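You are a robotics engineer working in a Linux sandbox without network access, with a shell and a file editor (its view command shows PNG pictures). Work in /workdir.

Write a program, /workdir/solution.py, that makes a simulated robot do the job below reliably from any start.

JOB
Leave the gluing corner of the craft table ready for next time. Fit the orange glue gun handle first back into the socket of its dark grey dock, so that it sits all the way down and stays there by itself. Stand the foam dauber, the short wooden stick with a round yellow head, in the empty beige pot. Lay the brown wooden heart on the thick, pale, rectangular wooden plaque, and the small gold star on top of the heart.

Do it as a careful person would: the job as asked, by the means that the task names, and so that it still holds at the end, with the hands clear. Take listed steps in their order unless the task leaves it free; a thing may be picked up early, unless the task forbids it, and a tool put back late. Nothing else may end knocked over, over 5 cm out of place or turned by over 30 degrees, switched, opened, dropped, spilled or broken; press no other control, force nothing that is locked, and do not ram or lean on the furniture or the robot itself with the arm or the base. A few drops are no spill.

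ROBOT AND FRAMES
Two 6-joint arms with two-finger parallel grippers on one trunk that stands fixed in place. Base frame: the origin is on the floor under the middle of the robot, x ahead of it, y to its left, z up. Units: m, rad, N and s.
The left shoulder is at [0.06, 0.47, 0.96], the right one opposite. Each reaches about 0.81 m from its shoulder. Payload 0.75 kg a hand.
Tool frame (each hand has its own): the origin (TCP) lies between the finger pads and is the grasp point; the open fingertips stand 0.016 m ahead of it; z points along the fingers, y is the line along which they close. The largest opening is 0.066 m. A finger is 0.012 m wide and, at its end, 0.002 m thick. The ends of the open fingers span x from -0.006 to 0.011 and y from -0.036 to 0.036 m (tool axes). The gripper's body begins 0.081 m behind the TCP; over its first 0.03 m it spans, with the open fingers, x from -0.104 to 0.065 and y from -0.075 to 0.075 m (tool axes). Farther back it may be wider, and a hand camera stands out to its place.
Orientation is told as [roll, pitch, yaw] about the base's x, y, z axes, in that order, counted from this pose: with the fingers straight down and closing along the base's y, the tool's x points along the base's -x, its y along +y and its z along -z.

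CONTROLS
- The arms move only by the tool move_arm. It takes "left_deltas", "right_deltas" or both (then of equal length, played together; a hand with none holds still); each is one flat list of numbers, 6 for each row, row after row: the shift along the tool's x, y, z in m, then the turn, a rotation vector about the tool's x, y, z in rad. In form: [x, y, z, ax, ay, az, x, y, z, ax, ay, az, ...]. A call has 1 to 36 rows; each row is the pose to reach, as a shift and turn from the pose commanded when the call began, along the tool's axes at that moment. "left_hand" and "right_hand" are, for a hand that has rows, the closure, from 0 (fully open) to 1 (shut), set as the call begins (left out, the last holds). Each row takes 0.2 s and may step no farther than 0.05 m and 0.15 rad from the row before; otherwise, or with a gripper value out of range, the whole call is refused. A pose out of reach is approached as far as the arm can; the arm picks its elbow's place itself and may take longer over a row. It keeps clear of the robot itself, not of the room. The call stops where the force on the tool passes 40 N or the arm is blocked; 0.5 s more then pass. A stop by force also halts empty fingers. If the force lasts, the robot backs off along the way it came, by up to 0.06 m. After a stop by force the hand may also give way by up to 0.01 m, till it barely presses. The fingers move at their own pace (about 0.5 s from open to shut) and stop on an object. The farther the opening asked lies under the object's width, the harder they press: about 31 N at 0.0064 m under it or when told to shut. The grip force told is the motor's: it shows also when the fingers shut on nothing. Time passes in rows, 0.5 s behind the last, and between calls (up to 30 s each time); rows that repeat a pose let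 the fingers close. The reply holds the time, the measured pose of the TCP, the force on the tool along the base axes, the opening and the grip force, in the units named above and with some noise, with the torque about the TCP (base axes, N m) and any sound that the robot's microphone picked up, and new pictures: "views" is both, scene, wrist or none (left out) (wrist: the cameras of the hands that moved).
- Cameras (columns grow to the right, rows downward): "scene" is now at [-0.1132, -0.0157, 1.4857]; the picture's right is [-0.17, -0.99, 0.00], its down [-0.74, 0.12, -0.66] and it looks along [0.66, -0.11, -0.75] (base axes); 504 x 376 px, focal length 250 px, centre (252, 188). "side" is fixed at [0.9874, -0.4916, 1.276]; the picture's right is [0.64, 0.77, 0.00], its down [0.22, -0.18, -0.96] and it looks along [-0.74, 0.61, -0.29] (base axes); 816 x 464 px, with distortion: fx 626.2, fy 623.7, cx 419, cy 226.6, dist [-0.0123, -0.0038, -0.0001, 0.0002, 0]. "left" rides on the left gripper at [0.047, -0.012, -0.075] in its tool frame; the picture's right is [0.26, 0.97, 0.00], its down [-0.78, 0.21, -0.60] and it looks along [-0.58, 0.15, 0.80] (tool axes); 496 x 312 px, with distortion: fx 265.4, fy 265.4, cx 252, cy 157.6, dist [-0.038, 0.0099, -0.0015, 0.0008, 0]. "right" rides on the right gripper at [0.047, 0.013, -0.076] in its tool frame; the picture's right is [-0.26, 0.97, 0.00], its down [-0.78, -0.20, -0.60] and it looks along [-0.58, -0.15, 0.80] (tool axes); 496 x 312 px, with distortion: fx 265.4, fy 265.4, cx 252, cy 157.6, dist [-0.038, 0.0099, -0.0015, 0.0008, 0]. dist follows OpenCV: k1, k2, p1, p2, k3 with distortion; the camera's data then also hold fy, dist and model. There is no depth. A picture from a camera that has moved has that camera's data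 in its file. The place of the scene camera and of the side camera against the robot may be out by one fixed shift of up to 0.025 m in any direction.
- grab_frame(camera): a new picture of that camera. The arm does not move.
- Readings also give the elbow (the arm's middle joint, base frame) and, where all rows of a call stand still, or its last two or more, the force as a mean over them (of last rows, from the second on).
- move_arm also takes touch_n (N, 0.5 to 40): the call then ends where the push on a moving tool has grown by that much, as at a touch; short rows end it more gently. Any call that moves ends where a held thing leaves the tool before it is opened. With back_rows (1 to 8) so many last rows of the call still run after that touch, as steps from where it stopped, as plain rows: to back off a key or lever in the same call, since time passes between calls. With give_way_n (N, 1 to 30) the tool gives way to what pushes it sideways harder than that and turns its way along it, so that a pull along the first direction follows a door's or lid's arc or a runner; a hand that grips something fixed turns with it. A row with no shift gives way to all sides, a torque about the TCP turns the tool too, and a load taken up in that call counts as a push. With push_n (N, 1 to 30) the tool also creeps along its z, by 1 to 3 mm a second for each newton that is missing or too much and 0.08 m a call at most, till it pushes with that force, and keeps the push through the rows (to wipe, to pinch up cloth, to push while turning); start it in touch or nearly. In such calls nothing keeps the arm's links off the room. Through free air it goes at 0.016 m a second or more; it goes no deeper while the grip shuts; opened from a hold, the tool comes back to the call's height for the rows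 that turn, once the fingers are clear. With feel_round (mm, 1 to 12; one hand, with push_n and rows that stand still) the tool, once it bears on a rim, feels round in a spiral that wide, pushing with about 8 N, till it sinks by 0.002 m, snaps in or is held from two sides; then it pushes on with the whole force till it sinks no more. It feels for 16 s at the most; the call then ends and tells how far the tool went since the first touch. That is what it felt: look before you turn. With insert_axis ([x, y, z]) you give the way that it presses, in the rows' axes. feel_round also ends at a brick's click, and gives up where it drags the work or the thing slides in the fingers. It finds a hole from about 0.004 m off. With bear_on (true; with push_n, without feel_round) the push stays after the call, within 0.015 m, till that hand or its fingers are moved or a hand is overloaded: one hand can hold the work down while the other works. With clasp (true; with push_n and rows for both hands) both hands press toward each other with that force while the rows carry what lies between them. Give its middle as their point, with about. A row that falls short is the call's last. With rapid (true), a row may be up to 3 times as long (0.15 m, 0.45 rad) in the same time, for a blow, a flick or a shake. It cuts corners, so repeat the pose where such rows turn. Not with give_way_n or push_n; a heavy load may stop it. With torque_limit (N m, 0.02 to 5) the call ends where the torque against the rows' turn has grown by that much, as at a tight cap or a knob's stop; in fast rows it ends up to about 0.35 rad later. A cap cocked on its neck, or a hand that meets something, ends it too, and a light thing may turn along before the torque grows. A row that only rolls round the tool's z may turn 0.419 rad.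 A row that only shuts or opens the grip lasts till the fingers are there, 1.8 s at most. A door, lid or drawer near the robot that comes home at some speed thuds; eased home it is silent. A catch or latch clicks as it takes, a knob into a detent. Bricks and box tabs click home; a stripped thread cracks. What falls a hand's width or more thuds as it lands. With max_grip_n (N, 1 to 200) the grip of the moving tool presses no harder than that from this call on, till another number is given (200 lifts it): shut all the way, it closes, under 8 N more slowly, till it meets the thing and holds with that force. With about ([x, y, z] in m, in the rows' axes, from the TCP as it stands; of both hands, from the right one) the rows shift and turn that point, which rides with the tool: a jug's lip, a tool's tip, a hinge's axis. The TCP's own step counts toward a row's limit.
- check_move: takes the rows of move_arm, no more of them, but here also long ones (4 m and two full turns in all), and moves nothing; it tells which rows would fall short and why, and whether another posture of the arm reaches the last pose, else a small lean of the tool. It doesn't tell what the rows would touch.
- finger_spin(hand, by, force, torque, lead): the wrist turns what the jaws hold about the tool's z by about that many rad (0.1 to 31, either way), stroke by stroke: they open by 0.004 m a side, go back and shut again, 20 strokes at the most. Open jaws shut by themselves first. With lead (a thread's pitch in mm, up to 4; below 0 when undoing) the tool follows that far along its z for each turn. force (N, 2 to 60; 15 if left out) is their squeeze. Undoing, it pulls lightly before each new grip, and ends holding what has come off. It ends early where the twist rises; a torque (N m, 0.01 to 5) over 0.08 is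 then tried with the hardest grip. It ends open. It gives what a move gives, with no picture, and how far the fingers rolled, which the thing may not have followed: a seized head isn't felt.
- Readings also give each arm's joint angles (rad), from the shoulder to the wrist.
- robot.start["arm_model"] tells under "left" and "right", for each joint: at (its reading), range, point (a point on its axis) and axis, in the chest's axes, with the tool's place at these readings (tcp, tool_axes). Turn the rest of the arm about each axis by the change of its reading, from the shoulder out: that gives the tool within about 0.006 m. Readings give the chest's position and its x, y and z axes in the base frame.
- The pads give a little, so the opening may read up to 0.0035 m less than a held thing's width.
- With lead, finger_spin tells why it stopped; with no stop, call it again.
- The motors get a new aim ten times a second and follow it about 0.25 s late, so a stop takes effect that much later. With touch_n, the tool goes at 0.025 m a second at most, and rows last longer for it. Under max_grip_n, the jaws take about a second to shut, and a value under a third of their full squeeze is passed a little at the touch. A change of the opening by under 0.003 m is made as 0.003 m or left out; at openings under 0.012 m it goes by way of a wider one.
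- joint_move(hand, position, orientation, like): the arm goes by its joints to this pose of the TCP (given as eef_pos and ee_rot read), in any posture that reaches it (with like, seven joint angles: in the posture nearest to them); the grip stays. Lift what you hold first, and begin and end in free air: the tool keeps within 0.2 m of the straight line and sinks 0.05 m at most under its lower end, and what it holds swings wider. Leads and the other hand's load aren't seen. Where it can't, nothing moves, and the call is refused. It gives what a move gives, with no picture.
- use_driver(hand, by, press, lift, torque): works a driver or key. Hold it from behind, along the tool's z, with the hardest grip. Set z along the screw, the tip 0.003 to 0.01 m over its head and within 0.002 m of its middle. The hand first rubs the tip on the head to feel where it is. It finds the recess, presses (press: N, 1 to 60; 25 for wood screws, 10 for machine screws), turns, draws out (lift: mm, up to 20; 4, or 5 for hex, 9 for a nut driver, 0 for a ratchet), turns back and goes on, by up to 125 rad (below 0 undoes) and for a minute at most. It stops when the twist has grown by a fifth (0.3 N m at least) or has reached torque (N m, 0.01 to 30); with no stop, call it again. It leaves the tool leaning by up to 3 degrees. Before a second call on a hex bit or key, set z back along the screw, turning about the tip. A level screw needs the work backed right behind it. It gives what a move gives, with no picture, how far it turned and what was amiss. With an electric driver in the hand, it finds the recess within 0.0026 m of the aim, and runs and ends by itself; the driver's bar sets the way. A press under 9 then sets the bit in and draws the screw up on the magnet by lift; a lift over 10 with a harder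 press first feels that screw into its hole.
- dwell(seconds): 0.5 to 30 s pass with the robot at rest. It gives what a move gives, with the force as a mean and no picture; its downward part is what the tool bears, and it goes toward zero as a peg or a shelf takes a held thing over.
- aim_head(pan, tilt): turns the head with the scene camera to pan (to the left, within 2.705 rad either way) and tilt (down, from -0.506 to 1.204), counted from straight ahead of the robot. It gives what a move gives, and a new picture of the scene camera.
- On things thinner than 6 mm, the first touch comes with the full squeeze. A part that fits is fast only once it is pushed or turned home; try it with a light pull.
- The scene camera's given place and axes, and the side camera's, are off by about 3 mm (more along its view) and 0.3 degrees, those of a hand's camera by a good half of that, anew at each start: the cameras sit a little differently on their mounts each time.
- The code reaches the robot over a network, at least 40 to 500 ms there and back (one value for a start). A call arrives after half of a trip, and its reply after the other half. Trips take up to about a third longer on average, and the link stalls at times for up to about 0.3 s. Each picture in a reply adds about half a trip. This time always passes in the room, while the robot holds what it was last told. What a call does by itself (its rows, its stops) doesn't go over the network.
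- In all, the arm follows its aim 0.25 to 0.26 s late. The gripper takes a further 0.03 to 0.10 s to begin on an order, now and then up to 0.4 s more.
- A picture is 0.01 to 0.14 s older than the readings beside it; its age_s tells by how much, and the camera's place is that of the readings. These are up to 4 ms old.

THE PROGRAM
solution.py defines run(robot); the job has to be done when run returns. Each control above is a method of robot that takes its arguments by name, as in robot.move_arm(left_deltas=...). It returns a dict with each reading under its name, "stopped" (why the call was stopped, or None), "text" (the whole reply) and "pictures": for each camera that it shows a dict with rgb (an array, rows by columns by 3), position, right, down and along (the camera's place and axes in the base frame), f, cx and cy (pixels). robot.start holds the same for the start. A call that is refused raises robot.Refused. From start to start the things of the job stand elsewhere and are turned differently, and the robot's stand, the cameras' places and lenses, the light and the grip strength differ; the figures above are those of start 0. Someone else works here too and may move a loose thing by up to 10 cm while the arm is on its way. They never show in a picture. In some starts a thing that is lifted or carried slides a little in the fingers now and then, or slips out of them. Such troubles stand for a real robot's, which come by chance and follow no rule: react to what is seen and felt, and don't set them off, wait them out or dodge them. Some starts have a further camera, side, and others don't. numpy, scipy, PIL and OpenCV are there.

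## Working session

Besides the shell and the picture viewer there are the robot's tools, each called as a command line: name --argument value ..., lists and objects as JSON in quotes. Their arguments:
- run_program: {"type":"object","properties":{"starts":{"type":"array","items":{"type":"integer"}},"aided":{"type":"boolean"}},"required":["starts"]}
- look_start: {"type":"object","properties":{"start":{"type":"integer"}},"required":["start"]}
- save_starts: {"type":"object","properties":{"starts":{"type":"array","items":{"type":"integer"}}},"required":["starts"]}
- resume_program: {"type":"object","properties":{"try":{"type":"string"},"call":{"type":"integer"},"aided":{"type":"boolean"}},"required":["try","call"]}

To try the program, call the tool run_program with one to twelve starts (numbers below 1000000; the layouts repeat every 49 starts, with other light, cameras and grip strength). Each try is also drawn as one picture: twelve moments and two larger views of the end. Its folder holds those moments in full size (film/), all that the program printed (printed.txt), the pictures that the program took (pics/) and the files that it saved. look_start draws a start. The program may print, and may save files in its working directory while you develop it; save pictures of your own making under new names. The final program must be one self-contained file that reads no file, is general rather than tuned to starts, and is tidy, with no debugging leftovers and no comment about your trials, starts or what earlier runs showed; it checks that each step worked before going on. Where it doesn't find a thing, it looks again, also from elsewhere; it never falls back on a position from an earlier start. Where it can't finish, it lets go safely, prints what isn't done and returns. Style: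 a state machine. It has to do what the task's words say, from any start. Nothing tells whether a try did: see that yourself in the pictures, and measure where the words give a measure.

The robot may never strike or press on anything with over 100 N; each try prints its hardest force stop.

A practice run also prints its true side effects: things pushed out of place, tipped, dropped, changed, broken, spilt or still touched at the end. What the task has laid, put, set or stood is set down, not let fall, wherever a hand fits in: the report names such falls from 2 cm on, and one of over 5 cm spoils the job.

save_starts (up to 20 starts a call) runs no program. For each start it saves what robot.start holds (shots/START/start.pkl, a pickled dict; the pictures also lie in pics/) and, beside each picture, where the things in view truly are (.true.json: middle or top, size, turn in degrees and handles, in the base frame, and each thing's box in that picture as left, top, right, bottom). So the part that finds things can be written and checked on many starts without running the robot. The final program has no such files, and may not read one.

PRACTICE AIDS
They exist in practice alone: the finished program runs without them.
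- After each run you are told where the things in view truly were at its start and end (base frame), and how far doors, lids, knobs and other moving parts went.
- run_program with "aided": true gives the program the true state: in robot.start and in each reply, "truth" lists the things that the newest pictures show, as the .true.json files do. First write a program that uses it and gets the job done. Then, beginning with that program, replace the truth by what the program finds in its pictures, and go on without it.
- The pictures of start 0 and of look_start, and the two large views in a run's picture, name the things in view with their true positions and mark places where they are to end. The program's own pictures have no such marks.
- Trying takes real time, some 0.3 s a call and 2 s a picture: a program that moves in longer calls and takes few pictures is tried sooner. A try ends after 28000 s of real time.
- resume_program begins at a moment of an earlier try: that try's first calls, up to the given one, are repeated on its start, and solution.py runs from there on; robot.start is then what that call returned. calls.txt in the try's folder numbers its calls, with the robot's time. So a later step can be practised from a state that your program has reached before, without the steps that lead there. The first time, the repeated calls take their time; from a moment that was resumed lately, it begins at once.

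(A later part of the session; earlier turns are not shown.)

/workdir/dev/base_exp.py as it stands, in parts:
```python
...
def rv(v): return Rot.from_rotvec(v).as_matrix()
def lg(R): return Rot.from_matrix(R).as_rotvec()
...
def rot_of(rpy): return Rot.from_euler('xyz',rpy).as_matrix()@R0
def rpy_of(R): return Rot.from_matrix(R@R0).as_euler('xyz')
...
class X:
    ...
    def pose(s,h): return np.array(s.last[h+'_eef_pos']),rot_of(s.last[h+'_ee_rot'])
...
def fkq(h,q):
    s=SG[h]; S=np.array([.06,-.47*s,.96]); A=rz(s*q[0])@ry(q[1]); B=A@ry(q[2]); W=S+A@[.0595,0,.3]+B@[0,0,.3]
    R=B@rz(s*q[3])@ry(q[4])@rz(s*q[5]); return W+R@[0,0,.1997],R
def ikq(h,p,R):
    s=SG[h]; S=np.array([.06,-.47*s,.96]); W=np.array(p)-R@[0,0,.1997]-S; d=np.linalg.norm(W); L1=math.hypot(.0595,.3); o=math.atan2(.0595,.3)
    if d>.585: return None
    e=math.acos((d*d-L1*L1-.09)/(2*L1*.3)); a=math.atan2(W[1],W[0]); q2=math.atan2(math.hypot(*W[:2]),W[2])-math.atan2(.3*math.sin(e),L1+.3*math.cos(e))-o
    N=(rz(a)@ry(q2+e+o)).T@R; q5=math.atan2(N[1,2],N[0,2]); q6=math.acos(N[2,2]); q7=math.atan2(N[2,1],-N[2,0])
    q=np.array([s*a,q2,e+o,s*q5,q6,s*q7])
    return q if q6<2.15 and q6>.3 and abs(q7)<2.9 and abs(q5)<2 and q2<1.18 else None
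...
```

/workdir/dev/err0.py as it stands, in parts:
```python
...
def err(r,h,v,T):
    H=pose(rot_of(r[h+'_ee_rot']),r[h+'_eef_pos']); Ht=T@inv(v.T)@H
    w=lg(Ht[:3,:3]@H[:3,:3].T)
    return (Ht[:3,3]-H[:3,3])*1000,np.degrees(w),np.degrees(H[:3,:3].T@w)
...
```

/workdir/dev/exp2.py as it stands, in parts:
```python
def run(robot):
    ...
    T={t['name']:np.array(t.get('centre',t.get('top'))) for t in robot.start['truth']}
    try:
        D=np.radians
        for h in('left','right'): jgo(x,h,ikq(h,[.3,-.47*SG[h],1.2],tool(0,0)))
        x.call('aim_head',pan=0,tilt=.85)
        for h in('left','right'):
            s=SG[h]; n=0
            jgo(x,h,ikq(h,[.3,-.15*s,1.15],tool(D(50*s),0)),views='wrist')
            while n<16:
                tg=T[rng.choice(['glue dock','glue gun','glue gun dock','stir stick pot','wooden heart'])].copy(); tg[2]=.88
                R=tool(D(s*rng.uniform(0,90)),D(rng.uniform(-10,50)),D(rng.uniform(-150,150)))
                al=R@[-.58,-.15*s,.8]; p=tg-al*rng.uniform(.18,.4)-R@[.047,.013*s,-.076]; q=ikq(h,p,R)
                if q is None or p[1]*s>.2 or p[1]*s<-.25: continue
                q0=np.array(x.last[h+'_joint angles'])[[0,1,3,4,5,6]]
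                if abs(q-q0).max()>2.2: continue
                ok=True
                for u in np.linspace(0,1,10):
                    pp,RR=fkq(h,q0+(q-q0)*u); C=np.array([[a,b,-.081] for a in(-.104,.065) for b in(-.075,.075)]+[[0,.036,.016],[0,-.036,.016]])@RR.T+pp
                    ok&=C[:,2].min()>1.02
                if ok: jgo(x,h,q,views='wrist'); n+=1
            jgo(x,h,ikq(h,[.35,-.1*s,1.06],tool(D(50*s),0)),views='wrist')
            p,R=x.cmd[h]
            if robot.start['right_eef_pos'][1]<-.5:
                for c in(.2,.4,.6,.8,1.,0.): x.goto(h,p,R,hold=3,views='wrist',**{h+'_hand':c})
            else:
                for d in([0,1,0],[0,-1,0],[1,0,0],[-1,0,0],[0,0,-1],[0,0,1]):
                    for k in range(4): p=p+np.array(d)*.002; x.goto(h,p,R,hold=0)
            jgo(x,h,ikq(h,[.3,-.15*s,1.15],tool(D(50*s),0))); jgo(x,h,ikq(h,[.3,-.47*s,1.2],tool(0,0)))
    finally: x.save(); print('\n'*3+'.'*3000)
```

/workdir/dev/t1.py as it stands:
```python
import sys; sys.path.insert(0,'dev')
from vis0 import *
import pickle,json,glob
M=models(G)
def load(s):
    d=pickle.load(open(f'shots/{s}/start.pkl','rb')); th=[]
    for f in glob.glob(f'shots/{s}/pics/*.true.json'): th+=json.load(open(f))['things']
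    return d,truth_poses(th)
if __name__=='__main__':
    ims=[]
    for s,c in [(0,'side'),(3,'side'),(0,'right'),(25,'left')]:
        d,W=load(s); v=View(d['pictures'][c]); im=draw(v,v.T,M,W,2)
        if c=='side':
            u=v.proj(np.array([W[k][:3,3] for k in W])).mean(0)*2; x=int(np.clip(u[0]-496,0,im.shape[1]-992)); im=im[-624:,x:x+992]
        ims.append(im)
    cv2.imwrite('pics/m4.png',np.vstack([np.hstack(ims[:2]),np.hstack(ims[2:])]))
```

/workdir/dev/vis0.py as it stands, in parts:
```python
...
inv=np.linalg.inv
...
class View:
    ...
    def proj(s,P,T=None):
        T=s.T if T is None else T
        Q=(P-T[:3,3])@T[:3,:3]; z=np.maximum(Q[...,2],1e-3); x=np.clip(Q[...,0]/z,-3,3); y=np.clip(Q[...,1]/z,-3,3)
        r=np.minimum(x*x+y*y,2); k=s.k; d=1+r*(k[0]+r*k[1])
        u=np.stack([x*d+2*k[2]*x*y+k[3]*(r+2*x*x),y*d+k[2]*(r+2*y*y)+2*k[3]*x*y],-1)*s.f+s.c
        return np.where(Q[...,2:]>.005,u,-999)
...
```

```bash
cd /workdir; ls runs runs/*start1 runs/*start9 2>/dev/null | head -30; cat runs/*start1/printed.txt | tail -5; free -m
```

```text
runs:
003_start0
004_start1
004_start9

runs/004_start1:
pics
printed.txt
solution.py

runs/004_start9:
pics
printed.txt
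solution.py
left t 79.3 err [  4.1  -3.1 -10.5] [ 1.1  0.8 -0.2] F [1.9, 0.0, -7.7] None False
left t 82.5 err [ 5.2  2.5 -2.9] [-0.9  0.4  0. ] F [11.1, -0.8, 8.5] None False
right t 85.6 err [-0.  -3.3 -6.7] [-1.6  0.2 -0.1] F [-10.6, -16.2, -13.3] None False
right t 90.0 err [-2.3  1.6 -0.9] [-0.7 -0.  -0.1] F [0.6, 2.2, 6.4] None False
right t 93.5 err [ 3.   0.9 -9. ] [-1.7  0.1  0. ] F [11.4, 9.6, 3.5] None False
               total        used        free      shared  buff/cache   available
Mem:            3984         239        3844          13          49        3745
Swap:              0           0           0
```

```bash
cd /workdir; cat > dev/watchdog.py <<'E'
import faulthandler
faulthandler.dump_traceback_later(900, exit=True)
E
python3 - <<'E'
s=open('/workdir/dev/exp2.py').read()
s=s.replace("while n<16:\n","for _ in range(6000):\n                if n>=14: break\n").replace("np.linspace(0,1,10)","np.linspace(0.15,1,10)").replace("; print('\\n'*3+'.'*3000)","")
open('/workdir/dev/exp2.py','w').write(s)
E
cat dev/watchdog.py dev/base_exp.py dev/exp2.py > solution.py
cat > dev/dry.py <<'E'
import sys,pickle,json,glob,os,numpy as np
sys.path.insert(0,'/workdir'); import solution as S
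class R:
    def __init__(s,n):
        s.start=pickle.load(open(f'shots/{n}/start.pkl','rb')); s.start['truth']=sum([json.load(open(f))['things'] for f in glob.glob(f'shots/{n}/pics/*.true.json')],[]); s.st=dict(s.start); s.n=0
    def aim_head(s,**k): return s.st
    def move_arm(s,**k):
        s.st=dict(s.st); s.n+=1
        for h in('left','right'):
            if h+'_deltas' in k:
                d=np.reshape(k[h+'_deltas'],(-1,6)); assert len(d)<=36; p,Rr=np.array(s.st[h+'_eef_pos']),S.rot_of(s.st[h+'_ee_rot']); p=p+Rr@d[-1,:3]; Rr=Rr@S.rv(d[-1,3:])
                s.st[h+'_eef_pos']=p; s.st[h+'_ee_rot']=S.rpy_of(Rr); s.st[h+'_joint angles']=np.insert(S.ikq(h,p,Rr),2,0)
        return s.st
for n in(1,9):
    r=R(n); os.chdir('/tmp'); S.run(r); os.chdir('/workdir'); print(n,r.n,file=sys.stderr)
E
time timeout 100 python3 dev/dry.py >/dev/null
```

```text
1 50
9 86

real	0m1.593s
user	0m1.597s
sys	0m0.062s
```

run_program --starts '[1,9]' --aided true

```text
start 1: the program ran to its end; ended at 152 s after 51 calls; force stops 0; side effects: none; picture: runs/005_start1/film.png
truly, at the start (base frame, m): glue gun middle [0.57, -0.053, 0.928], turned -180.0 degrees; glue dock top [0.62, 0.1, 0.876], turned -90.0 degrees; foam dauber middle [0.418, 0.08, 0.91], turned 73.0 degrees; stir stick pot middle [0.43, 0.19, 0.9], turned 114.0 degrees; wooden heart middle [0.357, -0.005, 0.865], turned 161.0 degrees; pine plaque middle [0.373, -0.137, 0.867], turned 178.0 degrees; star charm middle [0.626, -0.121, 0.862], turned -43.0 degrees; gold foil seal middle [0.36, 0.27, 0.874], turned -180.0 degrees; gold foil seal middle [0.42, 0.27, 0.874], turned -180.0 degrees; foil seal rack middle [0.42, 0.27, 0.867], turned -180.0 degrees; gold foil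 seal middle [0.48, 0.27, 0.874], turned -180.0 degrees; glue gun dock power switch middle [0.56, 0.141, 0.879], slid to 0.0 (shut 0.0, open 0.012); glue gun trigger middle [0.57, -0.027, 0.938], turned to -0.0 degrees (shut 0.0, open 15.0); glue gun dock middle [0.58, 0.1, 0.881], turned -90.0 degrees; seal embosser lever middle [0.39, 0.515, 0.993], turned to -0.0 degrees (shut 0.0, open 55.0)
truly, at the end (base frame, m): glue gun middle [0.57, -0.053, 0.928], turned -180.0 degrees; glue dock top [0.62, 0.1, 0.876], turned -90.0 degrees; foam dauber middle [0.418, 0.08, 0.91], turned 73.0 degrees; stir stick pot middle [0.43, 0.19, 0.9], turned 114.0 degrees; wooden heart middle [0.357, -0.005, 0.865], turned 161.0 degrees; pine plaque middle [0.373, -0.137, 0.867], turned 178.0 degrees; star charm middle [0.626, -0.121, 0.862], turned -43.0 degrees; seal embosser lever middle [0.39, 0.515, 0.993], turned to -0.0 degrees (shut 0.0, open 55.0); seal embosser middle [0.39, 0.47, 0.888], turned 0.0 degrees; gold foil seal middle [0.36, 0.27, 0.874], turned -180.0 degrees; gold foil seal middle [0.42, 0.27, 0.874], turned -180.0 degrees; foil seal rack middle [0.42, 0.27, 0.867], turned -180.0 degrees; gold foil seal middle [0.48, 0.27, 0.874], turned -180.0 degrees
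truly, parts that move: glue gun dock power switch slides from 0 (shut) to 12 (open) mm: 0 at the start, 0 to 0 on the way, 0 at the end; glue gun trigger turns from 0 (shut) to 15 (open) degrees: -0 at the start, -0 to -0 on the way, -0 at the end; seal embosser lever turns from 0 (shut) to 55 (open) degrees: -0 at the start, -0 to -0 on the way, -0 at the end; roller embosser crank turns from 0 (shut) to 360 (open) degrees: 0 at the start, 0 to 0 on the way, 0 at the end
26.3 None
left t 71.2 to [0.35 0.1  1.06] err [0.3 0.5 4.1] [-0.2  0.   0.2] F [-4.5, 6.3, -4.5] w 0.0659 0.1 None
left t 73.4 err [ 2.5 -3.4 -8.1] [0.4 0.6 0.2] F [11.4, -15.5, 9.4] None False
left t 76.5 err [ 4.4  2.2 -3.9] [-0.9  0.6 -0.2] F [11.4, -1.2, 8.9] None False
right t 79.9 err [-1.9 -0.1 -5. ] [-1.4  0.  -0.2] F [-11.5, -15.7, -14.6] None False
right t 82.8 err [-0.5 -2.4 -9.6] [-1.8  0.4  0.1] F [-12.3, -20.1, -6.5] None False
right t 86.8 err [ 0.8  0.4 -8.6] [-1.9  0.5 -0. ] F [9.8, 11.2, 6.1] None False
right t 90.2 err [  0.5  -4.  -10.9] [-1.7 -0.2  0.1] F [-1.0, -15.4, -6.4] None False
right t 94.3 err [  0.5   2.4 -11.3] [-1.6  0.2 -0.1] F [6.6, 14.8, 4.7] None False
right t 99.7 err [ -2.7   0.8 -12. ] [-1.9  0.3  0.3] F [-15.9, -14.3, -5.8] None False
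right t 103.5 err [  2.4   2.4 -22.5] [-2.8  0.  -0.3] F [3.5, 11.5, 0.4] None False
right t 106.7 err [  0.3   1.9 -15.7] [-2.1  1.1  0.3] F [14.0, 13.5, 5.4] None False
right t 109.2 err [  0.2  -1.  -11.4] [-1.3 -0.2  0. ] F [-9.8, -26.8, -15.4] None False
right t 111.8 err [ -0.8  -2.6 -10.9] [-1.9  0.2 -0.2] F [-2.3, -9.2, -1.4] None False
right t 116.0 err [  0.3   6.1 -13.6] [-1.9  0.9 -0.1] F [10.3, 16.8, 10.0] None False
right t 120.8 err [-1.2 -1.1 -6.7] [-1.4 -0.   0.1] F [-10.7, -10.4, -5.4] None False
right t 125.8 err [-1.5 -0.1 -7.6] [-1.3  0.4 -0.2] F [-14.9, -13.5, -9.1] None False
right t 127.5 err [ 0.6 -1.9 -8. ] [-1.5  0.1  0.3] F [-21.5, -22.0, -12.0] None False
right t 131.5 err [  1.6   4.8 -18.1] [-2.4  0.   0.3] F [9.4, 19.8, 8.6] None False
right t 133.8 err [-3.  -1.5 -7.5] [-1.6  0.1 -0.1] F [-14.0, -17.3, -8.8] None False
right t 136.0 to [ 0.35 -0.1   1.06] err [-2.  -0.1 -7.1] [-1.4 -0.  -0.1] F [-13.9, -16.9, -9.5] w 0.0529 0.0 None
right t 138.2 to [ 0.35 -0.1   1.06] err [-1.8  0.1 -7. ] [-1.3  0.  -0.2] F [-5.6, -6.6, -1.1] w 0.04 0.1 None
right t 140.1 to [ 0.35 -0.1   1.06] err [-1.8  0.3 -7.1] [-1.3  0.  -0.2] F [-5.5, -6.3, -0.3] w 0.0259 0.0 None
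right t 142.3 to [ 0.35 -0.1   1.06] err [-1.3  0.5 -8. ] [-1.4  0.2 -0.2] F [-13.9, -18.0, -11.7] w 0.013 0.0 None
right t 144.4 to [ 0.35 -0.1   1.06] err [-0.9  0.4 -7.9] [-1.4  0.2 -0.2] F [-3.5, -3.6, -0.2] w 0.0 25.5 None
right t 146.8 to [ 0.35 -0.1   1.06] err [-0.4  0.7 -9.1] [-1.3  0.   0. ] F [0.7, 0.4, 1.7] w 0.0656 0.0 None
right t 148.9 err [  2.7   5.6 -18.4] [-2.8  0.8  0. ] F [0.5, -0.8, -9.1] None False
right t 152.3 err [ 4.1  2.  -2.6] [-0.6  0.5  0.1] F [11.5, 1.3, 11.1] None False

start 9: the program ran to its end; ended at 158 s after 87 calls; force stops 0; side effects: none; picture: runs/005_start9/film.png
truly, at the start (base frame, m): glue gun middle [0.57, -0.054, 0.928], turned 180.0 degrees; glue dock top [0.62, 0.1, 0.876], turned -90.0 degrees; foam dauber middle [0.442, 0.032, 0.91], turned 107.0 degrees; stir stick pot middle [0.364, 0.178, 0.9], turned -32.0 degrees; wooden heart middle [0.354, -0.013, 0.865], turned 99.0 degrees; pine plaque middle [0.395, -0.153, 0.867], turned 7.0 degrees; star charm middle [0.515, -0.143, 0.862], turned 5.0 degrees; gold foil seal middle [0.36, 0.27, 0.874], turned 180.0 degrees; gold foil seal middle [0.42, 0.27, 0.874], turned 180.0 degrees; foil seal rack middle [0.42, 0.27, 0.867], turned 180.0 degrees; gold foil seal middle [0.48, 0.27, 0.874], turned 180.0 degrees; glue gun trigger middle [0.57, -0.028, 0.938], turned to -0.0 degrees (shut 0.0, open 15.0); glue gun dock power switch middle [0.56, 0.141, 0.879], slid to 0.0 (shut 0.0, open 0.012); glue gun dock middle [0.58, 0.1, 0.881], turned -90.0 degrees; seal embosser lever middle [0.39, 0.515, 0.993], turned to -0.0 degrees (shut 0.0, open 55.0)
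truly, at the end (base frame, m): glue gun middle [0.57, -0.054, 0.928], turned 180.0 degrees; glue dock top [0.62, 0.1, 0.876], turned -90.0 degrees; foam dauber middle [0.442, 0.032, 0.91], turned 107.0 degrees; stir stick pot middle [0.364, 0.178, 0.9], turned -32.0 degrees; wooden heart middle [0.354, -0.013, 0.865], turned 99.0 degrees; pine plaque middle [0.395, -0.153, 0.867], turned 7.0 degrees; star charm middle [0.515, -0.143, 0.862], turned 5.0 degrees; seal embosser lever middle [0.39, 0.515, 0.993], turned to -0.0 degrees (shut 0.0, open 55.0); seal embosser middle [0.39, 0.47, 0.888], turned 0.0 degrees; gold foil seal middle [0.36, 0.27, 0.874], turned 180.0 degrees; gold foil seal middle [0.42, 0.27, 0.874], turned 180.0 degrees; foil seal rack middle [0.42, 0.27, 0.867], turned 180.0 degrees; gold foil seal middle [0.48, 0.27, 0.874], turned 180.0 degrees
truly, parts that move: glue gun trigger turns from 0 (shut) to 15 (open) degrees: -0 at the start, -0 to -0 on the way, -0 at the end; glue gun dock power switch slides from 0 (shut) to 12 (open) mm: 0 at the start, 0 to 0 on the way, 0 at the end; seal embosser lever turns from 0 (shut) to 55 (open) degrees: -0 at the start, -0 to -0 on the way, -0 at the end
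6 0.1 0.4] F [-13.2, -17.6, -10.0] w 0.066 0.1 None
right t 134.7 to [ 0.35  -0.094  1.06 ] err [-0.1  1.5  2.6] [0.6 0.1 0.4] F [2.1, 2.7, 4.2] w 0.066 0.0 None
right t 135.6 to [ 0.35  -0.096  1.06 ] err [-0.6  2.3 -0.3] [0.2 0.4 0.3] F [7.2, 8.4, 6.9] w 0.066 0.0 None
right t 136.6 to [ 0.35  -0.098  1.06 ] err [ 0.5  2.3 -4.3] [-0.2  0.7  0.2] F [8.7, 12.6, 7.6] w 0.066 0.1 None
right t 137.5 to [ 0.35 -0.1   1.06] err [ 0.1  3.1 -8.3] [-0.7  1.1  0.2] F [12.7, 17.6, 6.8] w 0.066 0.0 None
right t 138.5 to [ 0.352 -0.1    1.06 ] err [-0.6  1.8 -8.2] [-0.7  1.1  0.2] F [7.5, 11.5, 2.5] w 0.066 0.0 None
right t 139.4 to [ 0.354 -0.1    1.06 ] err [-1.3  1.1 -8. ] [-0.6  1.   0.2] F [-5.5, -5.8, -8.2] w 0.066 0.1 None
right t 140.3 to [ 0.356 -0.1    1.06 ] err [-1.5  1.  -4.2] [-0.2  0.7  0.2] F [-8.3, -9.3, -9.2] w 0.066 0.0 None
right t 141.3 to [ 0.358 -0.1    1.06 ] err [-1.4  0.6 -0.7] [0.2 0.4 0.2] F [-10.5, -12.7, -9.8] w 0.066 0.1 None
right t 142.3 to [ 0.356 -0.1    1.06 ] err [ 0.7  0.7 -0.6] [0.2 0.4 0.2] F [-3.8, -3.0, -2.6] w 0.066 0.1 None
right t 143.2 to [ 0.354 -0.1    1.06 ] err [ 2.   0.4 -2.1] [0.  0.5 0.2] F [8.5, 10.5, 8.4] w 0.066 0.1 None
right t 144.2 to [ 0.352 -0.1    1.06 ] err [ 2.7  0.5 -5. ] [-0.3  0.7  0.2] F [10.6, 12.4, 6.9] w 0.066 0.1 None
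right t 145.2 to [ 0.35 -0.1   1.06] err [ 2.5  1.6 -6.9] [-0.4  0.9  0.3] F [11.8, 14.7, 8.2] w 0.066 0.0 None
right t 146.2 to [ 0.35  -0.1    1.058] err [ 2.5  1.6 -6.5] [-0.5  0.9  0.3] F [13.0, 14.3, 7.0] w 0.066 0.1 None
right t 147.1 to [ 0.35  -0.1    1.056] err [ 2.4  1.7 -8. ] [-0.6  1.   0.3] F [12.5, 16.0, 7.3] w 0.066 0.0 None
right t 148.1 to [ 0.35  -0.1    1.054] err [ 2.3  1.9 -8.8] [-0.7  1.1  0.3] F [13.5, 15.7, 7.9] w 0.066 0.0 None
right t 149.1 to [ 0.35  -0.1    1.052] err [ 2.3  2.1 -7.8] [-0.6  1.   0.3] F [12.5, 16.7, 7.0] w 0.066 0.1 None
right t 150.1 to [ 0.35  -0.1    1.054] err [ 2.2  2.  -9.7] [-0.7  0.9  0.3] F [8.0, 9.0, 1.3] w 0.066 0.1 None
right t 151.0 to [ 0.35  -0.1    1.056] err [  1.9   1.6 -11.5] [-0.7  1.   0.3] F [3.3, 3.3, -3.1] w 0.066 0.2 None
right t 152.0 to [ 0.35  -0.1    1.058] err [  1.5   1.1 -10.2] [-0.7  1.   0.3] F [-2.8, -4.6, -8.5] w 0.066 0.1 None
right t 152.9 to [ 0.35 -0.1   1.06] err [  1.4   0.9 -10.7] [-0.8  1.1  0.3] F [-2.7, -4.4, -8.1] w 0.066 0.1 None
right t 154.7 err [  3.9   4.4 -10. ] [-0.6  0.9  0. ] F [10.2, 11.0, 4.0] None False
right t 157.8 err [ 4.9 -1.5 -4.4] [1.  0.6 0.3] F [11.7, 0.3, 9.9] None False
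```

```bash
cd /workdir; ls runs
```

```text
003_start0
004_start1
004_start9
005_start1
005_start9
```

```bash
cd /workdir; cat > dev/fr0.py <<'E'
import sys; sys.path.insert(0,'dev')
from base_exp import *
np.set_printoptions(precision=1,suppress=True,linewidth=200)
L=pickle.load(open(sys.argv[1]+'/log.pkl','rb')); h=sys.argv[2]; qp=None
for i,(n,k,r) in enumerate(L):
    if n!='move_arm' or h+'_deltas' not in k: continue
    qc=ikq(h,*k['cmd'][h]); q=np.array(r[h+'_joint angles'])[[0,1,3,4,5,6]]
    if qp is not None: print(i,'dq',np.round((qc-qp)*1000).astype(int),'e',np.round((q-qc)*1000).astype(int),'q',np.degrees(q).astype(int)[1:5],'F',np.round(r[h+'_contact_force']).astype(int))
    qp=qc
E
python3 dev/fr0.py runs/005_start9 right; python3 dev/fr0.py runs/005_start1 right | head -16;  python3 dev/fr0.py runs/005_start1 left | head -16
```

```text
46 dq [ 927  495 -398    0  -97   55] e [ -2 -14  12   5  -2  -4] q [ 11  57   0 111] F [-10 -14 -11]
47 dq [ 277 -203  572   16 -530  521] e [ 6 15  0 -4  3  3] q [ 1 89  0 81] F [ 6 16  5]
48 dq [  63  448 -667  -18  379  437] e [ 2 -4 -5 -1  8 -3] q [ 25  51   0 103] F [ -6 -22 -11]
49 dq [ -370   -44   283  -331 -1027  1686] e [ 2 32 -4  8  6 -3] q [ 25  67 -18  44] F [13 17  3]
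50 dq [  326  -147   167   657    -1 -1304] e [ -3  32 -10  -2   3  -1] q [16 76 18 43] F [ 6 19  3]
51 dq [  62 -208  140 -437  780 -915] e [-2 22 -3  1 -3  2] q [ 4 85 -6 88] F [ 4 10  0]
52 dq [-514  394 -491  218  -30   18] e [  2 -14  17   3   1  -5] q [24 57  6 86] F [-15 -14  -8]
53 dq [  224  -352   535  -460  -302 -1929] e [-4 23 -6  8  6  4] q [  6  87 -19  69] F [10 15  4]
54 dq [ 197 -120  -25  377  335 1887] e [-3 21  3 -3  1 -7] q [ 0 86  1 88] F [ 2  3 -7]
55 dq [ 106  311 -348  -42   36  647] e [ 3 -9  6 -4 -3 -1] q [15 66 -1 90] F [ -5 -17  -9]
56 dq [-312  288 -363  -96 -221  459] e [ -3 -11   6  10   7 -10] q [32 45 -6 78] F [-13 -20  -8]
57 dq [  192  -582   857    43     4 -1297] e [  2  25 -12  -2   6   8] q [ 1 93 -4 78] F [ 7 16  4]
58 dq [ 265  -98   58  -81 -335 1368] e [ 4 20 -4 -8  4  4] q [-4 97 -9 59] F [ 2 14  4]
59 dq [  -92   664  -885  -119   618 -1595] e [ 3 -8  5  1 -1  0] q [ 31  47 -15  94] F [ -5 -24 -10]
60 dq [-774 -260  288  360  -21 -476] e [-1 32 -7  5  6 -4] q [19 63  5 93] F [20 12  8]
61 dq [ 329  109 -112  -88  106  472] e [-4 -2 -2  9 -1 -9] q [23 57  0 99] F [ -8 -12  -5]
62 dq [  3   7 -11   0   4   3] e [ -5  -8   4   7  -3 -10] q [23 56  0 99] F [-12 -17 -10]
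63 dq [  3   7 -11   0   4   3] e [ -5  -5   2   7  -1 -11] q [24 56  0 99] F [-13 -17 -11]
64 dq [  3   7 -12   0   4   3] e [-3 -9  6  7 -3 -8] q [24 55  0 99] F [-12 -18 -10]
65 dq [  3   7 -12   0   5   3] e [-3 -7  2  7  0 -9] q [ 24  54   0 100] F [-13 -18 -10]
66 dq [-3 -7 12  0 -5 -3] e [ -1   2 -11   7   4  -6] q [ 24  54   0 100] F [2 3 4]
67 dq [-3 -7 12  0 -4 -3] e [  2   9 -14   7   6  -4] q [ 24  55   0 100] F [7 8 7]
68 dq [-3 -7 11  0 -4 -3] e [ -1  17 -12   7   6  -5] q [24 55  0 99] F [ 9 13  8]
69 dq [-3 -7 11  0 -4 -3] e [  2  24 -10   7   8  -2] q [24 56  0 99] F [13 18  7]
70 dq [-3  6 -9  0  3 -3] e [-1 18  0  7  5 -2] q [24 56  0 99] F [ 8 12  2]
71 dq [-3  6 -9  0  3 -3] e [ 2 12  9  7 -1 -3] q [24 56  0 99] F [-6 -6 -8]
72 dq [-3  6 -9  0  3 -3] e [ 1  5  4  7  0 -2] q [24 55  0 99] F [-8 -9 -9]
73 dq [-3  6 -9  0  3 -3] e [ 1 -1  3  7 -1 -3] q [24 55  0 99] F [-10 -13 -10]
74 dq [ 3 -6  9  0 -3  3] e [-2  5 -6  7  3 -6] q [24 55  0 99] F [-4 -3 -3]
75 dq [ 3 -6  9  0 -3  3] e [ -5  12 -12   7   6 -10] q [24 55  0 99] F [ 8 10  8]
76 dq [ 3 -6  9  0 -3  3] e [ -8  18 -10   7   7 -13] q [24 56  0 99] F [11 12  7]
77 dq [ 3 -6  9  0 -3  3] e [ -5  22 -12   7   6 -10] q [24 56  0 99] F [12 15  8]
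78 dq [ 0 -1  9  0 -8  0] e [ -5  23 -16   7  11  -9] q [24 56  0 99] F [13 14  7]
79 dq [ 0 -1  9  0 -8  0] e [ -4  24 -13   7   7  -9] q [24 57  0 98] F [12 16  7]
80 dq [ 0 -1  9  0 -7  0] e [ -4  26 -13   7   7  -9] q [24 58  0 98] F [14 16  8]
81 dq [ 0 -1  9  0 -7  0] e [ -4  27 -16   7  10  -9] q [24 58  0 98] F [12 17  7]
82 dq [ 0  1 -9  0  7  0] e [-4 26 -8  7  2 -9] q [24 58  0 98] F [8 9 1]
83 dq [ 0  1 -9  0  7  0] e [-4 22  1  7 -3 -9] q [24 58  0 98] F [ 3  3 -3]
84 dq [ 0  1 -9  0  8  0] e [-4 21  0  7  2 -9] q [24 57  0 98] F [-3 -5 -8]
85 dq [ 0  1 -9  0  8  0] e [-4 20  5  7 -2 -9] q [24 57  0 99] F [-3 -4 -8]
86 dq [  21 -201   -8    0  209   21] e [-4 25 -1  7 -5 -3] q [ 13  56   0 110] F [10 11  4]
87 dq [-927 -495  398    0   97  -55] e [-21  15   4  19  -8 -17] q [-15  79   1 116] F [12  0 10]
28 dq [ 927  495 -398    0  -97   55] e [ 10   4  12 -16   5   6] q [ 12  57   0 111] F [-12 -16 -15]
29 dq [  45  392 -232 -109 -361  959] e [  4  11  11 -11   8  -5] q [35 44 -6 90] F [-12 -20  -6]
30 dq [ -209  -766  1068   262  -301 -1750] e [ 10  22  -1 -20   7  13] q [ -8 104   7  73] F [10 11  6]
31 dq [ 778  208 -242 -414  -17 2111] e [ 0  9 21 -3  1 -3] q [  2  92 -15  72] F [ -1 -15  -6]
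32 dq [ -495   -81    54    19   115 -2053] e [  8  28   4 -12  -2  11] q [  0  94 -14  78] F [ 7 15  5]
33 dq [-234  584 -731  731 -405 2009] e [  8  10   6 -21  12   6] q [31 52 26 56] F [-16 -14  -6]
34 dq [ 477 -142   21 -482  761 -222] e [  3  36  17 -12  -6   3] q [25 54  0 98] F [ 4 12  0]
35 dq [ -598  -313   586   142  -478 -1029] e [ 12  33   3 -19   3   8] q [ 7 87  7 72] F [14 14  5]
36 dq [ 513  427 -792  -84  697  742] e [  4  -5  48 -11 -24  -3] q [ 29  44   3 110] F [-10 -27 -15]
37 dq [  89  108    5 -275 -366 -515] e [ 3  8 17 -6  7  3] q [ 36  42 -12  91] F [-2 -9 -1]
38 dq [ -371  -590   604  -104  -180 -2007] e [ 13  34  -1 -12   9  10] q [  4  76 -18  81] F [10 17 10]
39 dq [-194  374 -327  431  182 1963] e [  8   3  15 -19  -2   1] q [23 58  5 90] F [-11 -10  -5]
40 dq [    5    74  -173  -132    80 -2169] e [  8   7  12 -15   3   6] q [28 48 -1 95] F [-15 -14  -9]
41 dq [  42  125 -108    2   91  143] e [  3   6  15 -18  -2  -6] q [ 35  42  -1 100] F [-22 -22 -12]
42 dq [ 406 -384  429    0   42 2100] e [  8  38   8 -15  -7   0] q [ 15  66  -1 102] F [ 9 20  9]
43 dq [-275  183 -154   13  -67 -305] e [ 10   3  21 -16  -1   9] q [23 58  0 99] F [-14 -17  -9]
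4 dq [ 927  495 -398    0  -97   55] e [-5 -5 -8  5 10 -8] q [ 11  56   0 111] F [ -9  12 -10]
5 dq [-160   80  117    3 -394  424] e [  1 -10  -5   6   6  -4] q [15 63  0 88] F [ 1 -1  6]
6 dq [ 385 -156  313  169 -477 1122] e [-3 27 -8 -3  4 -4] q [ 9 81  9 61] F [  8 -16   5]
7 dq [ -67  106 -151 -405  297  547] e [ 5 -9  3  4  1 -3] q [ 13  72 -13  78] F [-8 14 -9]
8 dq [ -511   -11   -57   386   220 -2179] e [ 3  2 10  1 -3  6] q [13 70  8 90] F [-7  3 -7]
9 dq [ 602  102  -19  -51 -275 1433] e [-1 -4  5 -3  1 -3] q [18 68  5 75] F [-5 15 -6]
10 dq [ -708   223  -394     9   413 -1874] e [ 0 -3 -1  8  4  7] q [31 45  6 99] F [-22  11 -10]
11 dq [ 741  -44  -25  -64  173 1252] e [ -1  34 -19  -2  11  -1] q [ 31  43   2 109] F [  9 -24  10]
12 dq [-409 -383  336  162 -351 1039] e [-2 24 -8  6  7 -8] q [ 8 63 12 88] F [ 13 -14  11]
13 dq [  293   320  -174  -208   334 -1716] e [-3 -4 -1  2  3  4] q [ 25  53   0 107] F [-4  8 -3]
14 dq [ 259 -236  330  -67 -365  924] e [ 1 27 -8 -3  8 -1] q [13 72 -4 87] F [  6 -20   8]
15 dq [-343  141 -253   57  347  198] e [  2 -10   6   1  -6  -8] q [ 19  58   0 106] F [-10  16 -11]
16 dq [ -150   -65   -75    -1   135 -1970] e [ 0 26  6  1 -3  7] q [ 17  54   0 114] F [ 0 -2 -9]
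17 dq [-130 -279  525   68 -442 -295] e [ 1 22 -4 -1  2  6] q [ 1 83  3 89] F [ 12 -10   7]
18 dq [ 458  -92  216  -20 -243 1518] e [ -3  20 -10  -4   6  -2] q [-3 95  1 75] F [  7 -12   4]
19 dq [-282  496 -682  -37  420 -444] e [  0  -4 -10   9  10   4] q [23 56  0 99] F [-13  15 -10]
```

```bash
cd /workdir; for r in 005_start1 005_start9; do python3 dev/err0.py runs/$r >/dev/null; done; cat > dev/err1.py <<'E'
import sys; sys.path.insert(0,'dev')
from base_exp import *
from vis0 import pose,inv,nudged
from scipy.optimize import least_squares
np.set_printoptions(precision=1,suppress=True,linewidth=200)
for run in sys.argv[1:]:
  O=pickle.load(open(run+'/err.pkl','rb'))
  for h in('left','right'):
    D=[o for o in O if o[1]==h and o[6]>.35]
    def res(x,raw=False,mode=0):
        out=[]
        for i,_,q,Tn,T,H,w,p,rpy,F,Tq in D:
            q=np.array(q)[[0,1,3,4,5,6]]; Hn=pose(*fkq(h,q)[::-1]); C=inv(Hn)@Tn
            if mode==0: Ht=pose(*fkq(h,q+x[:6])[::-1])@pose(rv(x[9:12]),x[6:9])
            Tp=Ht@C; d=np.r_[T[:3,3]-Tp[:3,3],lg(T[:3,:3]@Tp[:3,:3].T)]
            if raw: out.append(np.r_[(T@inv(C))[:3,3]-Ht[:3,3],d[3:]]*([1000]*3+[57.3]*3)); continue
            S=inv(H)*2+np.diag([.0005]*3+[.002]*3)**2; out.append(np.linalg.solve(np.linalg.cholesky(S),d))
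        return np.array(out) if raw else np.r_[np.ravel(out),x[:6]/.05,x[6:9]/.01,x[9:12]/.02]
    s=least_squares(res,np.zeros(12),loss='soft_l1'); r=res(s.x,True)
    print(run,h,len(D),'dq',np.degrees(s.x[:6]),'tool',s.x[6:9]*1000,np.degrees(s.x[9:]),'chi',np.sqrt(np.mean(s.fun**2)).round(2),'med res',np.round(np.median(abs(r),0),2).tolist())
E
python3 dev/err1.py runs/003_start0 runs/005_start1 runs/005_start9
```

```text
runs/003_start0 left 12 dq [ 0.8  0.1  0.1 -2.2 -0.6 -3.5] tool [-0.2  0.6  2. ] [ 0.3 -0.1  0.4] chi 0.75 med res [0.51, 0.63, 0.86, 0.15, 0.14, 0.08]
runs/003_start0 right 13 dq [ 0.5  0.2 -0.2 -1.  -0.1 -1.3] tool [2.9 1.2 1.3] [ 0.2  0.3 -0.2] chi 0.61 med res [0.61, 0.46, 0.9, 0.11, 0.22, 0.14]
runs/005_start1 left 21 dq [-0.3 -0.   0.2  0.6 -0.1  1.5] tool [-2.1 -0.   3.1] [ 0.  -0.2 -0.2] chi 0.45 med res [0.39, 0.24, 0.32, 0.07, 0.07, 0.07]
runs/005_start1 right 19 dq [-1.  -0.5  0.5  2.8 -0.4 -3.4] tool [-0.8  3.2  2.1] [ 0.1 -0.2 -0.4] chi 0.58 med res [0.21, 0.5, 0.81, 0.13, 0.1, 0.03]
runs/005_start9 left 17 dq [ 1.8  0.6 -0.3 -5.   0.2 -0.3] tool [ 0.6 -3.  -0.3] [-0.3  0.1  0. ] chi 0.92 med res [0.46, 0.98, 0.58, 0.14, 0.14, 0.05]
runs/005_start9 right 17 dq [ 1.3  0.3  0.2 -4.1 -0.4  0.6] tool [ 1.4  0.1 -1.7] [ 0.  -0.1  0.1] chi 0.92 med res [0.6, 0.65, 0.8, 0.16, 0.1, 0.06]
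```

```bash
cd /workdir; cat > dev/fr1.py <<'E'
import sys; sys.path.insert(0,'dev')
from base_exp import *
np.set_printoptions(precision=2,suppress=True,linewidth=200)
def jac(h,q):
    p,R=fkq(h,q); J=[]
    for e in np.eye(6):
        a,b=fkq(h,q+1e-5*e); J.append(np.r_[a-p,lg(b@R.T)]/1e-5)
    return np.array(J).T
for run in sys.argv[1:]:
  L=pickle.load(open(run+'/log.pkl','rb'))
  for h in('left','right'):
    E=[];T=[];Q=[];Dq=[];qp=None
    for i,(n,k,r) in enumerate(L):
        if n!='move_arm' or h+'_deltas' not in k: continue
        qc=ikq(h,*k['cmd'][h]); q=np.array(r[h+'_joint angles'])[[0,1,3,4,5,6]]
        if qp is not None: E.append(q-qc); Q.append(q); T.append(jac(h,q).T@np.r_[r[h+'_contact_force'],r[h+'_torque']]); Dq.append(qc-qp)
        qp=qc
    E,T,Q,Dq=map(np.array,(E,T,Q,Dq)); print(run,h)
    for j in range(6):
        A=np.c_[T[:,j],np.ones(len(T))]; c=np.linalg.lstsq(A,E[:,j],rcond=None)[0]; up=Dq[:,j]>.05; dn=Dq[:,j]<-.05
        print('  j',j,'k %.0f e0 %.1f rms %.1f | up e %.1f+-%.1f tau %.2f | dn e %.1f+-%.1f tau %.2f'%(1/c[0],c[1]*1e3,np.std(A@c-E[:,j])*1e3,E[up,j].mean()*1e3,E[up,j].std()*1e3,T[up,j].mean(),E[dn,j].mean()*1e3,E[dn,j].std()*1e3,T[dn,j].mean()))
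E
python3 dev/fr1.py runs/005_start1 runs/005_start9
python3 - <<'E'
import pickle,cv2,numpy as np
L=pickle.load(open('runs/005_start1/log.pkl','rb')); ims=[]
for n,k,r in L:
    if k and 'left_hand' in k: ims.append((255*(r['pictures']['left']['rgb'][...,::-1]/255.)**.55).astype(np.uint8)); print(r['left_grip_width'])
ims=[cv2.resize(i,None,fx=1.3,fy=1.3) for i in ims]
cv2.imwrite('pics/m5.png',np.vstack([np.hstack(ims[:3]),np.hstack(ims[3:])]))
E
```

```text
runs/005_start1 left
  j 0 k -1831 e0 -1.7 rms 4.6 | up e -2.1+-1.9 tau -0.35 | dn e -1.1+-6.9 tau 0.12
  j 1 k -375 e0 7.9 rms 13.1 | up e -6.1+-3.0 tau 1.21 | dn e 22.1+-4.5 tau 0.08
  j 2 k 2236 e0 -6.1 rms 8.5 | up e -6.1+-3.2 tau -4.19 | dn e 0.5+-6.6 tau 4.16
  j 3 k 69 e0 2.8 rms 3.7 | up e 0.8+-3.1 tau -0.07 | dn e -0.4+-2.9 tau 0.04
  j 4 k 3036 e0 5.2 rms 6.4 | up e 0.5+-6.3 tau 0.55 | dn e 5.6+-2.8 tau -1.20
  j 5 k 14 e0 -0.2 rms 4.8 | up e -4.1+-2.6 tau -0.03 | dn e 2.3+-8.0 tau 0.04
runs/005_start1 right
  j 0 k 603 e0 7.6 rms 3.4 | up e 4.5+-3.2 tau -0.27 | dn e 10.8+-2.8 tau 0.85
  j 1 k -243 e0 19.1 rms 10.8 | up e 5.5+-4.4 tau 2.17 | dn e 30.5+-7.6 tau -0.04
  j 2 k 777 e0 9.6 rms 7.8 | up e 1.6+-3.6 tau -5.30 | dn e 17.9+-11.5 tau 5.91
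  j 3 k 110 e0 -14.1 rms 3.8 | up e -19.5+-0.7 tau 0.07 | dn e -9.7+-3.8 tau 0.12
  j 4 k -76042 e0 0.3 rms 6.9 | up e -4.3+-7.9 tau 1.08 | dn e 6.2+-3.6 tau 1.35
  j 5 k 15 e0 4.7 rms 4.3 | up e -0.3+-4.4 tau -0.03 | dn e 7.9+-3.2 tau 0.03
runs/005_start9 left
  j 0 k 288 e0 -2.8 rms 4.6 | up e -1.1+-4.4 tau 0.06 | dn e -3.0+-9.0 tau 0.48
  j 1 k -445 e0 4.8 rms 12.1 | up e -12.5+-5.5 tau 1.59 | dn e 17.5+-4.2 tau -0.15
  j 2 k 645 e0 3.6 rms 6.4 | up e -3.8+-3.9 tau -5.37 | dn e 11.4+-8.2 tau 6.09
  j 3 k 95 e0 1.5 rms 4.3 | up e -0.1+-6.4 tau 0.00 | dn e 3.5+-4.6 tau -0.12
  j 4 k -1726 e0 -0.6 rms 4.4 | up e -4.9+-3.9 tau 0.77 | dn e 2.9+-4.4 tau 0.08
  j 5 k 16 e0 -1.8 rms 4.4 | up e -3.2+-5.3 tau -0.04 | dn e 1.4+-7.8 tau 0.04
runs/005_start9 right
  j 0 k 683 e0 -2.0 rms 4.2 | up e -0.1+-3.5 tau -0.06 | dn e -3.0+-8.3 tau -0.02
  j 1 k -225 e0 14.8 rms 12.1 | up e -8.8+-4.1 tau 1.97 | dn e 23.0+-5.5 tau 0.35
  j 2 k 717 e0 -2.4 rms 5.1 | up e -4.6+-4.7 tau -4.44 | dn e 5.5+-6.9 tau 5.43
  j 3 k 356 e0 5.1 rms 4.7 | up e 0.7+-3.2 tau -0.07 | dn e 4.1+-6.0 tau -0.02
  j 4 k -1590 e0 2.2 rms 3.9 | up e -1.1+-4.8 tau 0.36 | dn e 4.1+-2.9 tau -0.55
  j 5 k 17 e0 -4.1 rms 4.4 | up e -3.4+-4.5 tau -0.04 | dn e -1.0+-7.4 tau 0.02
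0.0529
0.04
0.0259
0.013
0.0
0.0659
```

View /workdir/pics/m5.png

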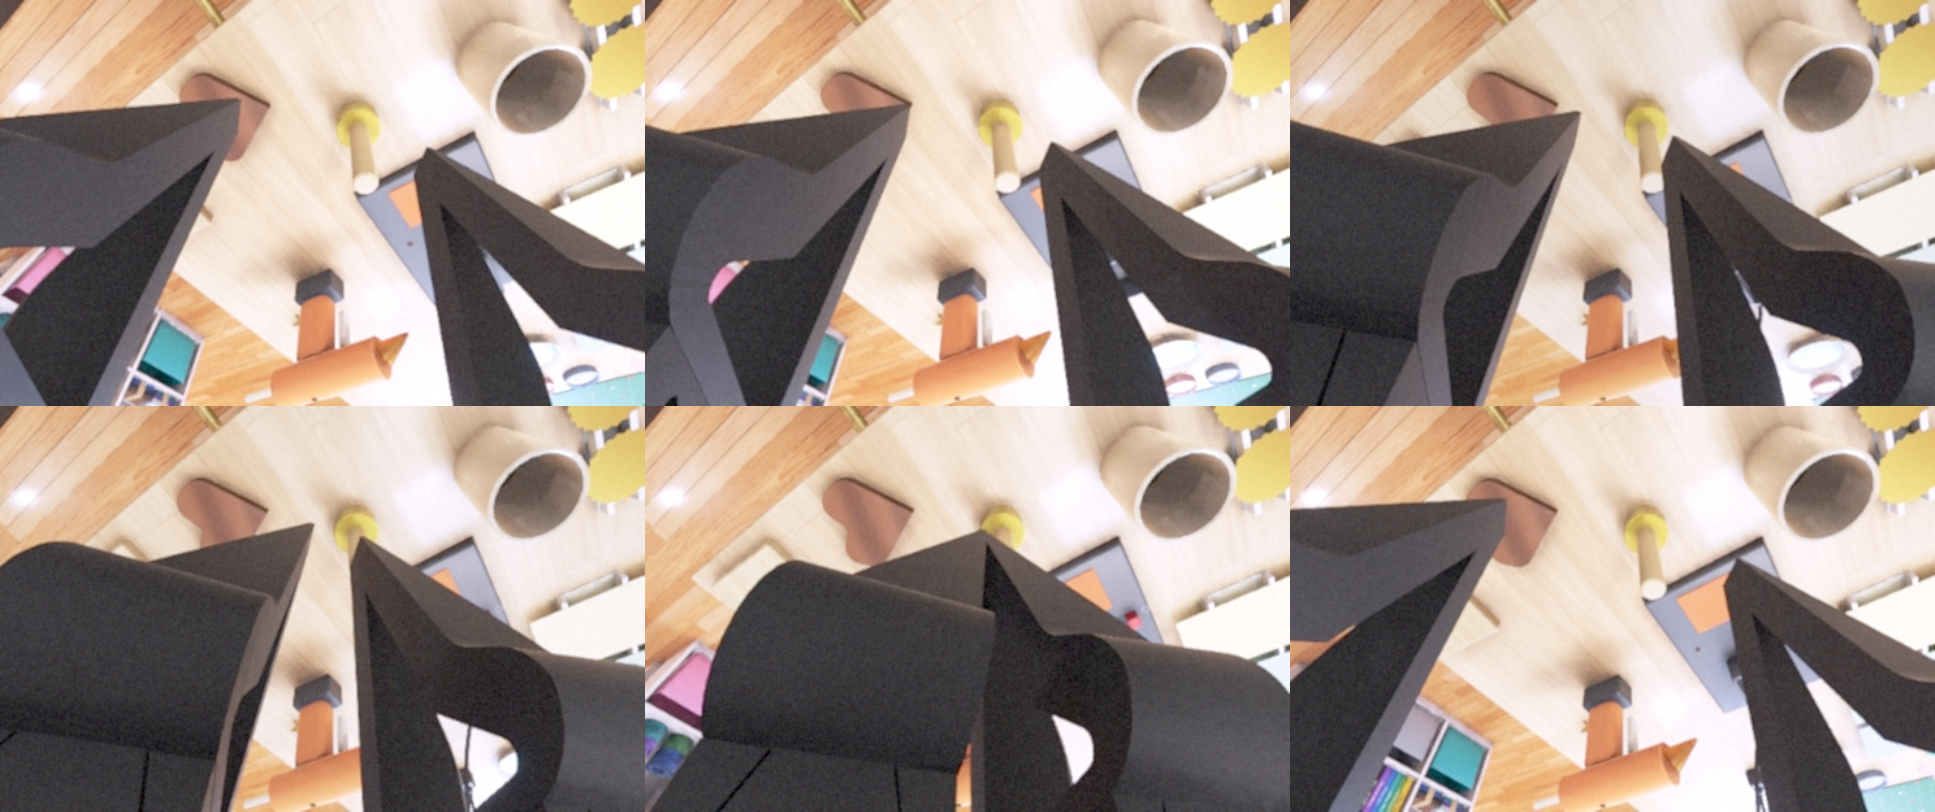

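```bash
cd /workdir; cat > dev/fing.py <<'E'
import sys; sys.path.insert(0,'dev')
from fit0 import *
from base_exp import rot_of
from scipy.optimize import least_squares
np.set_printoptions(precision=1,suppress=True,linewidth=200)
L=pickle.load(open('runs/005_start1/log.pkl','rb')); D=[]
def mount(r,h): return inv(pose(rot_of(r[h+'_ee_rot']),r[h+'_eef_pos']))@View(r['pictures'][h]).T
MO={}
for h in('left','right'):
    Ms=[mount(load(s)[0],h) for s in range(40)]; MO[h]=pose(Rot.from_matrix([m[:3,:3] for m in Ms]).mean().as_matrix(),np.mean([m[:3,3] for m in Ms],0))
    print(h,MO[h].round(4).tolist(),np.std([m[:3,3] for m in Ms],0)*1000)
for n,k,r in L:
    for h in('left','right'):
        if k and h+'_hand' in k: D.append((h,0 if h=='left' else 1,r[h+'_grip_width'],View(r['pictures'][h])))
for s in range(1,25):
    d=load(s)[0]
    for j,h in enumerate(('left','right')): D.append((h,j if s==1 else 2*(s-1)+j,d[h+'_grip_width'],View(d['pictures'][h])))
v=D[0][3]
def tri(obs):
    f=lambda p:np.ravel([v.proj(np.array([p[0],sg*(w/2+p[1]),p[2]]),MO['left'])-np.array(u)/1.3 for sg,w,u in obs])
    s=least_squares(f,[0,0,0.]); print(s.x*1000,abs(s.fun).max()); return s.x
tri([(-1,.0529,(238,100)),(-1,.04,(264,104)),(-1,.0259,(289,112)),(-1,.0659,(214,93)),(1,.0529,(430,148)),(1,.04,(407,143)),(1,.013,(359,131)),(1,.0659,(450,153))])
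tri([(-1,.0529,(238,129)),(-1,.04,(261,133)),(-1,.0659,(215,122)),(1,.0529,(416,172)),(1,.04,(396,167)),(1,.0659,(436,178))])
tri([(-1,.0529,(115,162)),(-1,.04,(165,175)),(-1,.0259,(225,189)),(1,.0529,(586,267)),(1,.04,(545,258)),(1,.0259,(505,250)),(1,.013,(455,241))])
tri([(-1,.04,(100,157)),(-1,.0259,(185,178)),(-1,.013,(265,190)),(-1,0,(345,203)),(1,.0259,(575,255)),(1,.013,(500,243)),(1,0,(440,229))])
tri([(-1,.013,(45,136)),(-1,0,(150,155))])
pickle.dump((MO,D),open('/tmp/fd.pkl','wb'))
E
python3 dev/fing.py
```

```text
left [[0.2562, -0.7757, -0.5767, 0.047], [0.9666, 0.2057, 0.1527, -0.0126], [0.0002, -0.5966, 0.8025, -0.0757], [0.0, 0.0, 0.0, 1.0]] [0.4 0.4 0.1]
right [[-0.2558, -0.7758, -0.5768, 0.0472], [0.9667, -0.2051, -0.1529, 0.0124], [0.0004, -0.5967, 0.8025, -0.0755], [0.0, 0.0, 0.0, 1.0]] [0.3 0.3 0.1]
[11.   0.1 11.4] 1.8442876938375434
[ 3.4 -0.7 10.3] 1.4281796653916388
[ 22.3   4.9 -42.6] 6.073986729118587
[ 27.8   6.9 -48.9] 15.90795421641684
[ 33.5  21.1 -55.8] 1.4613428991476667
```

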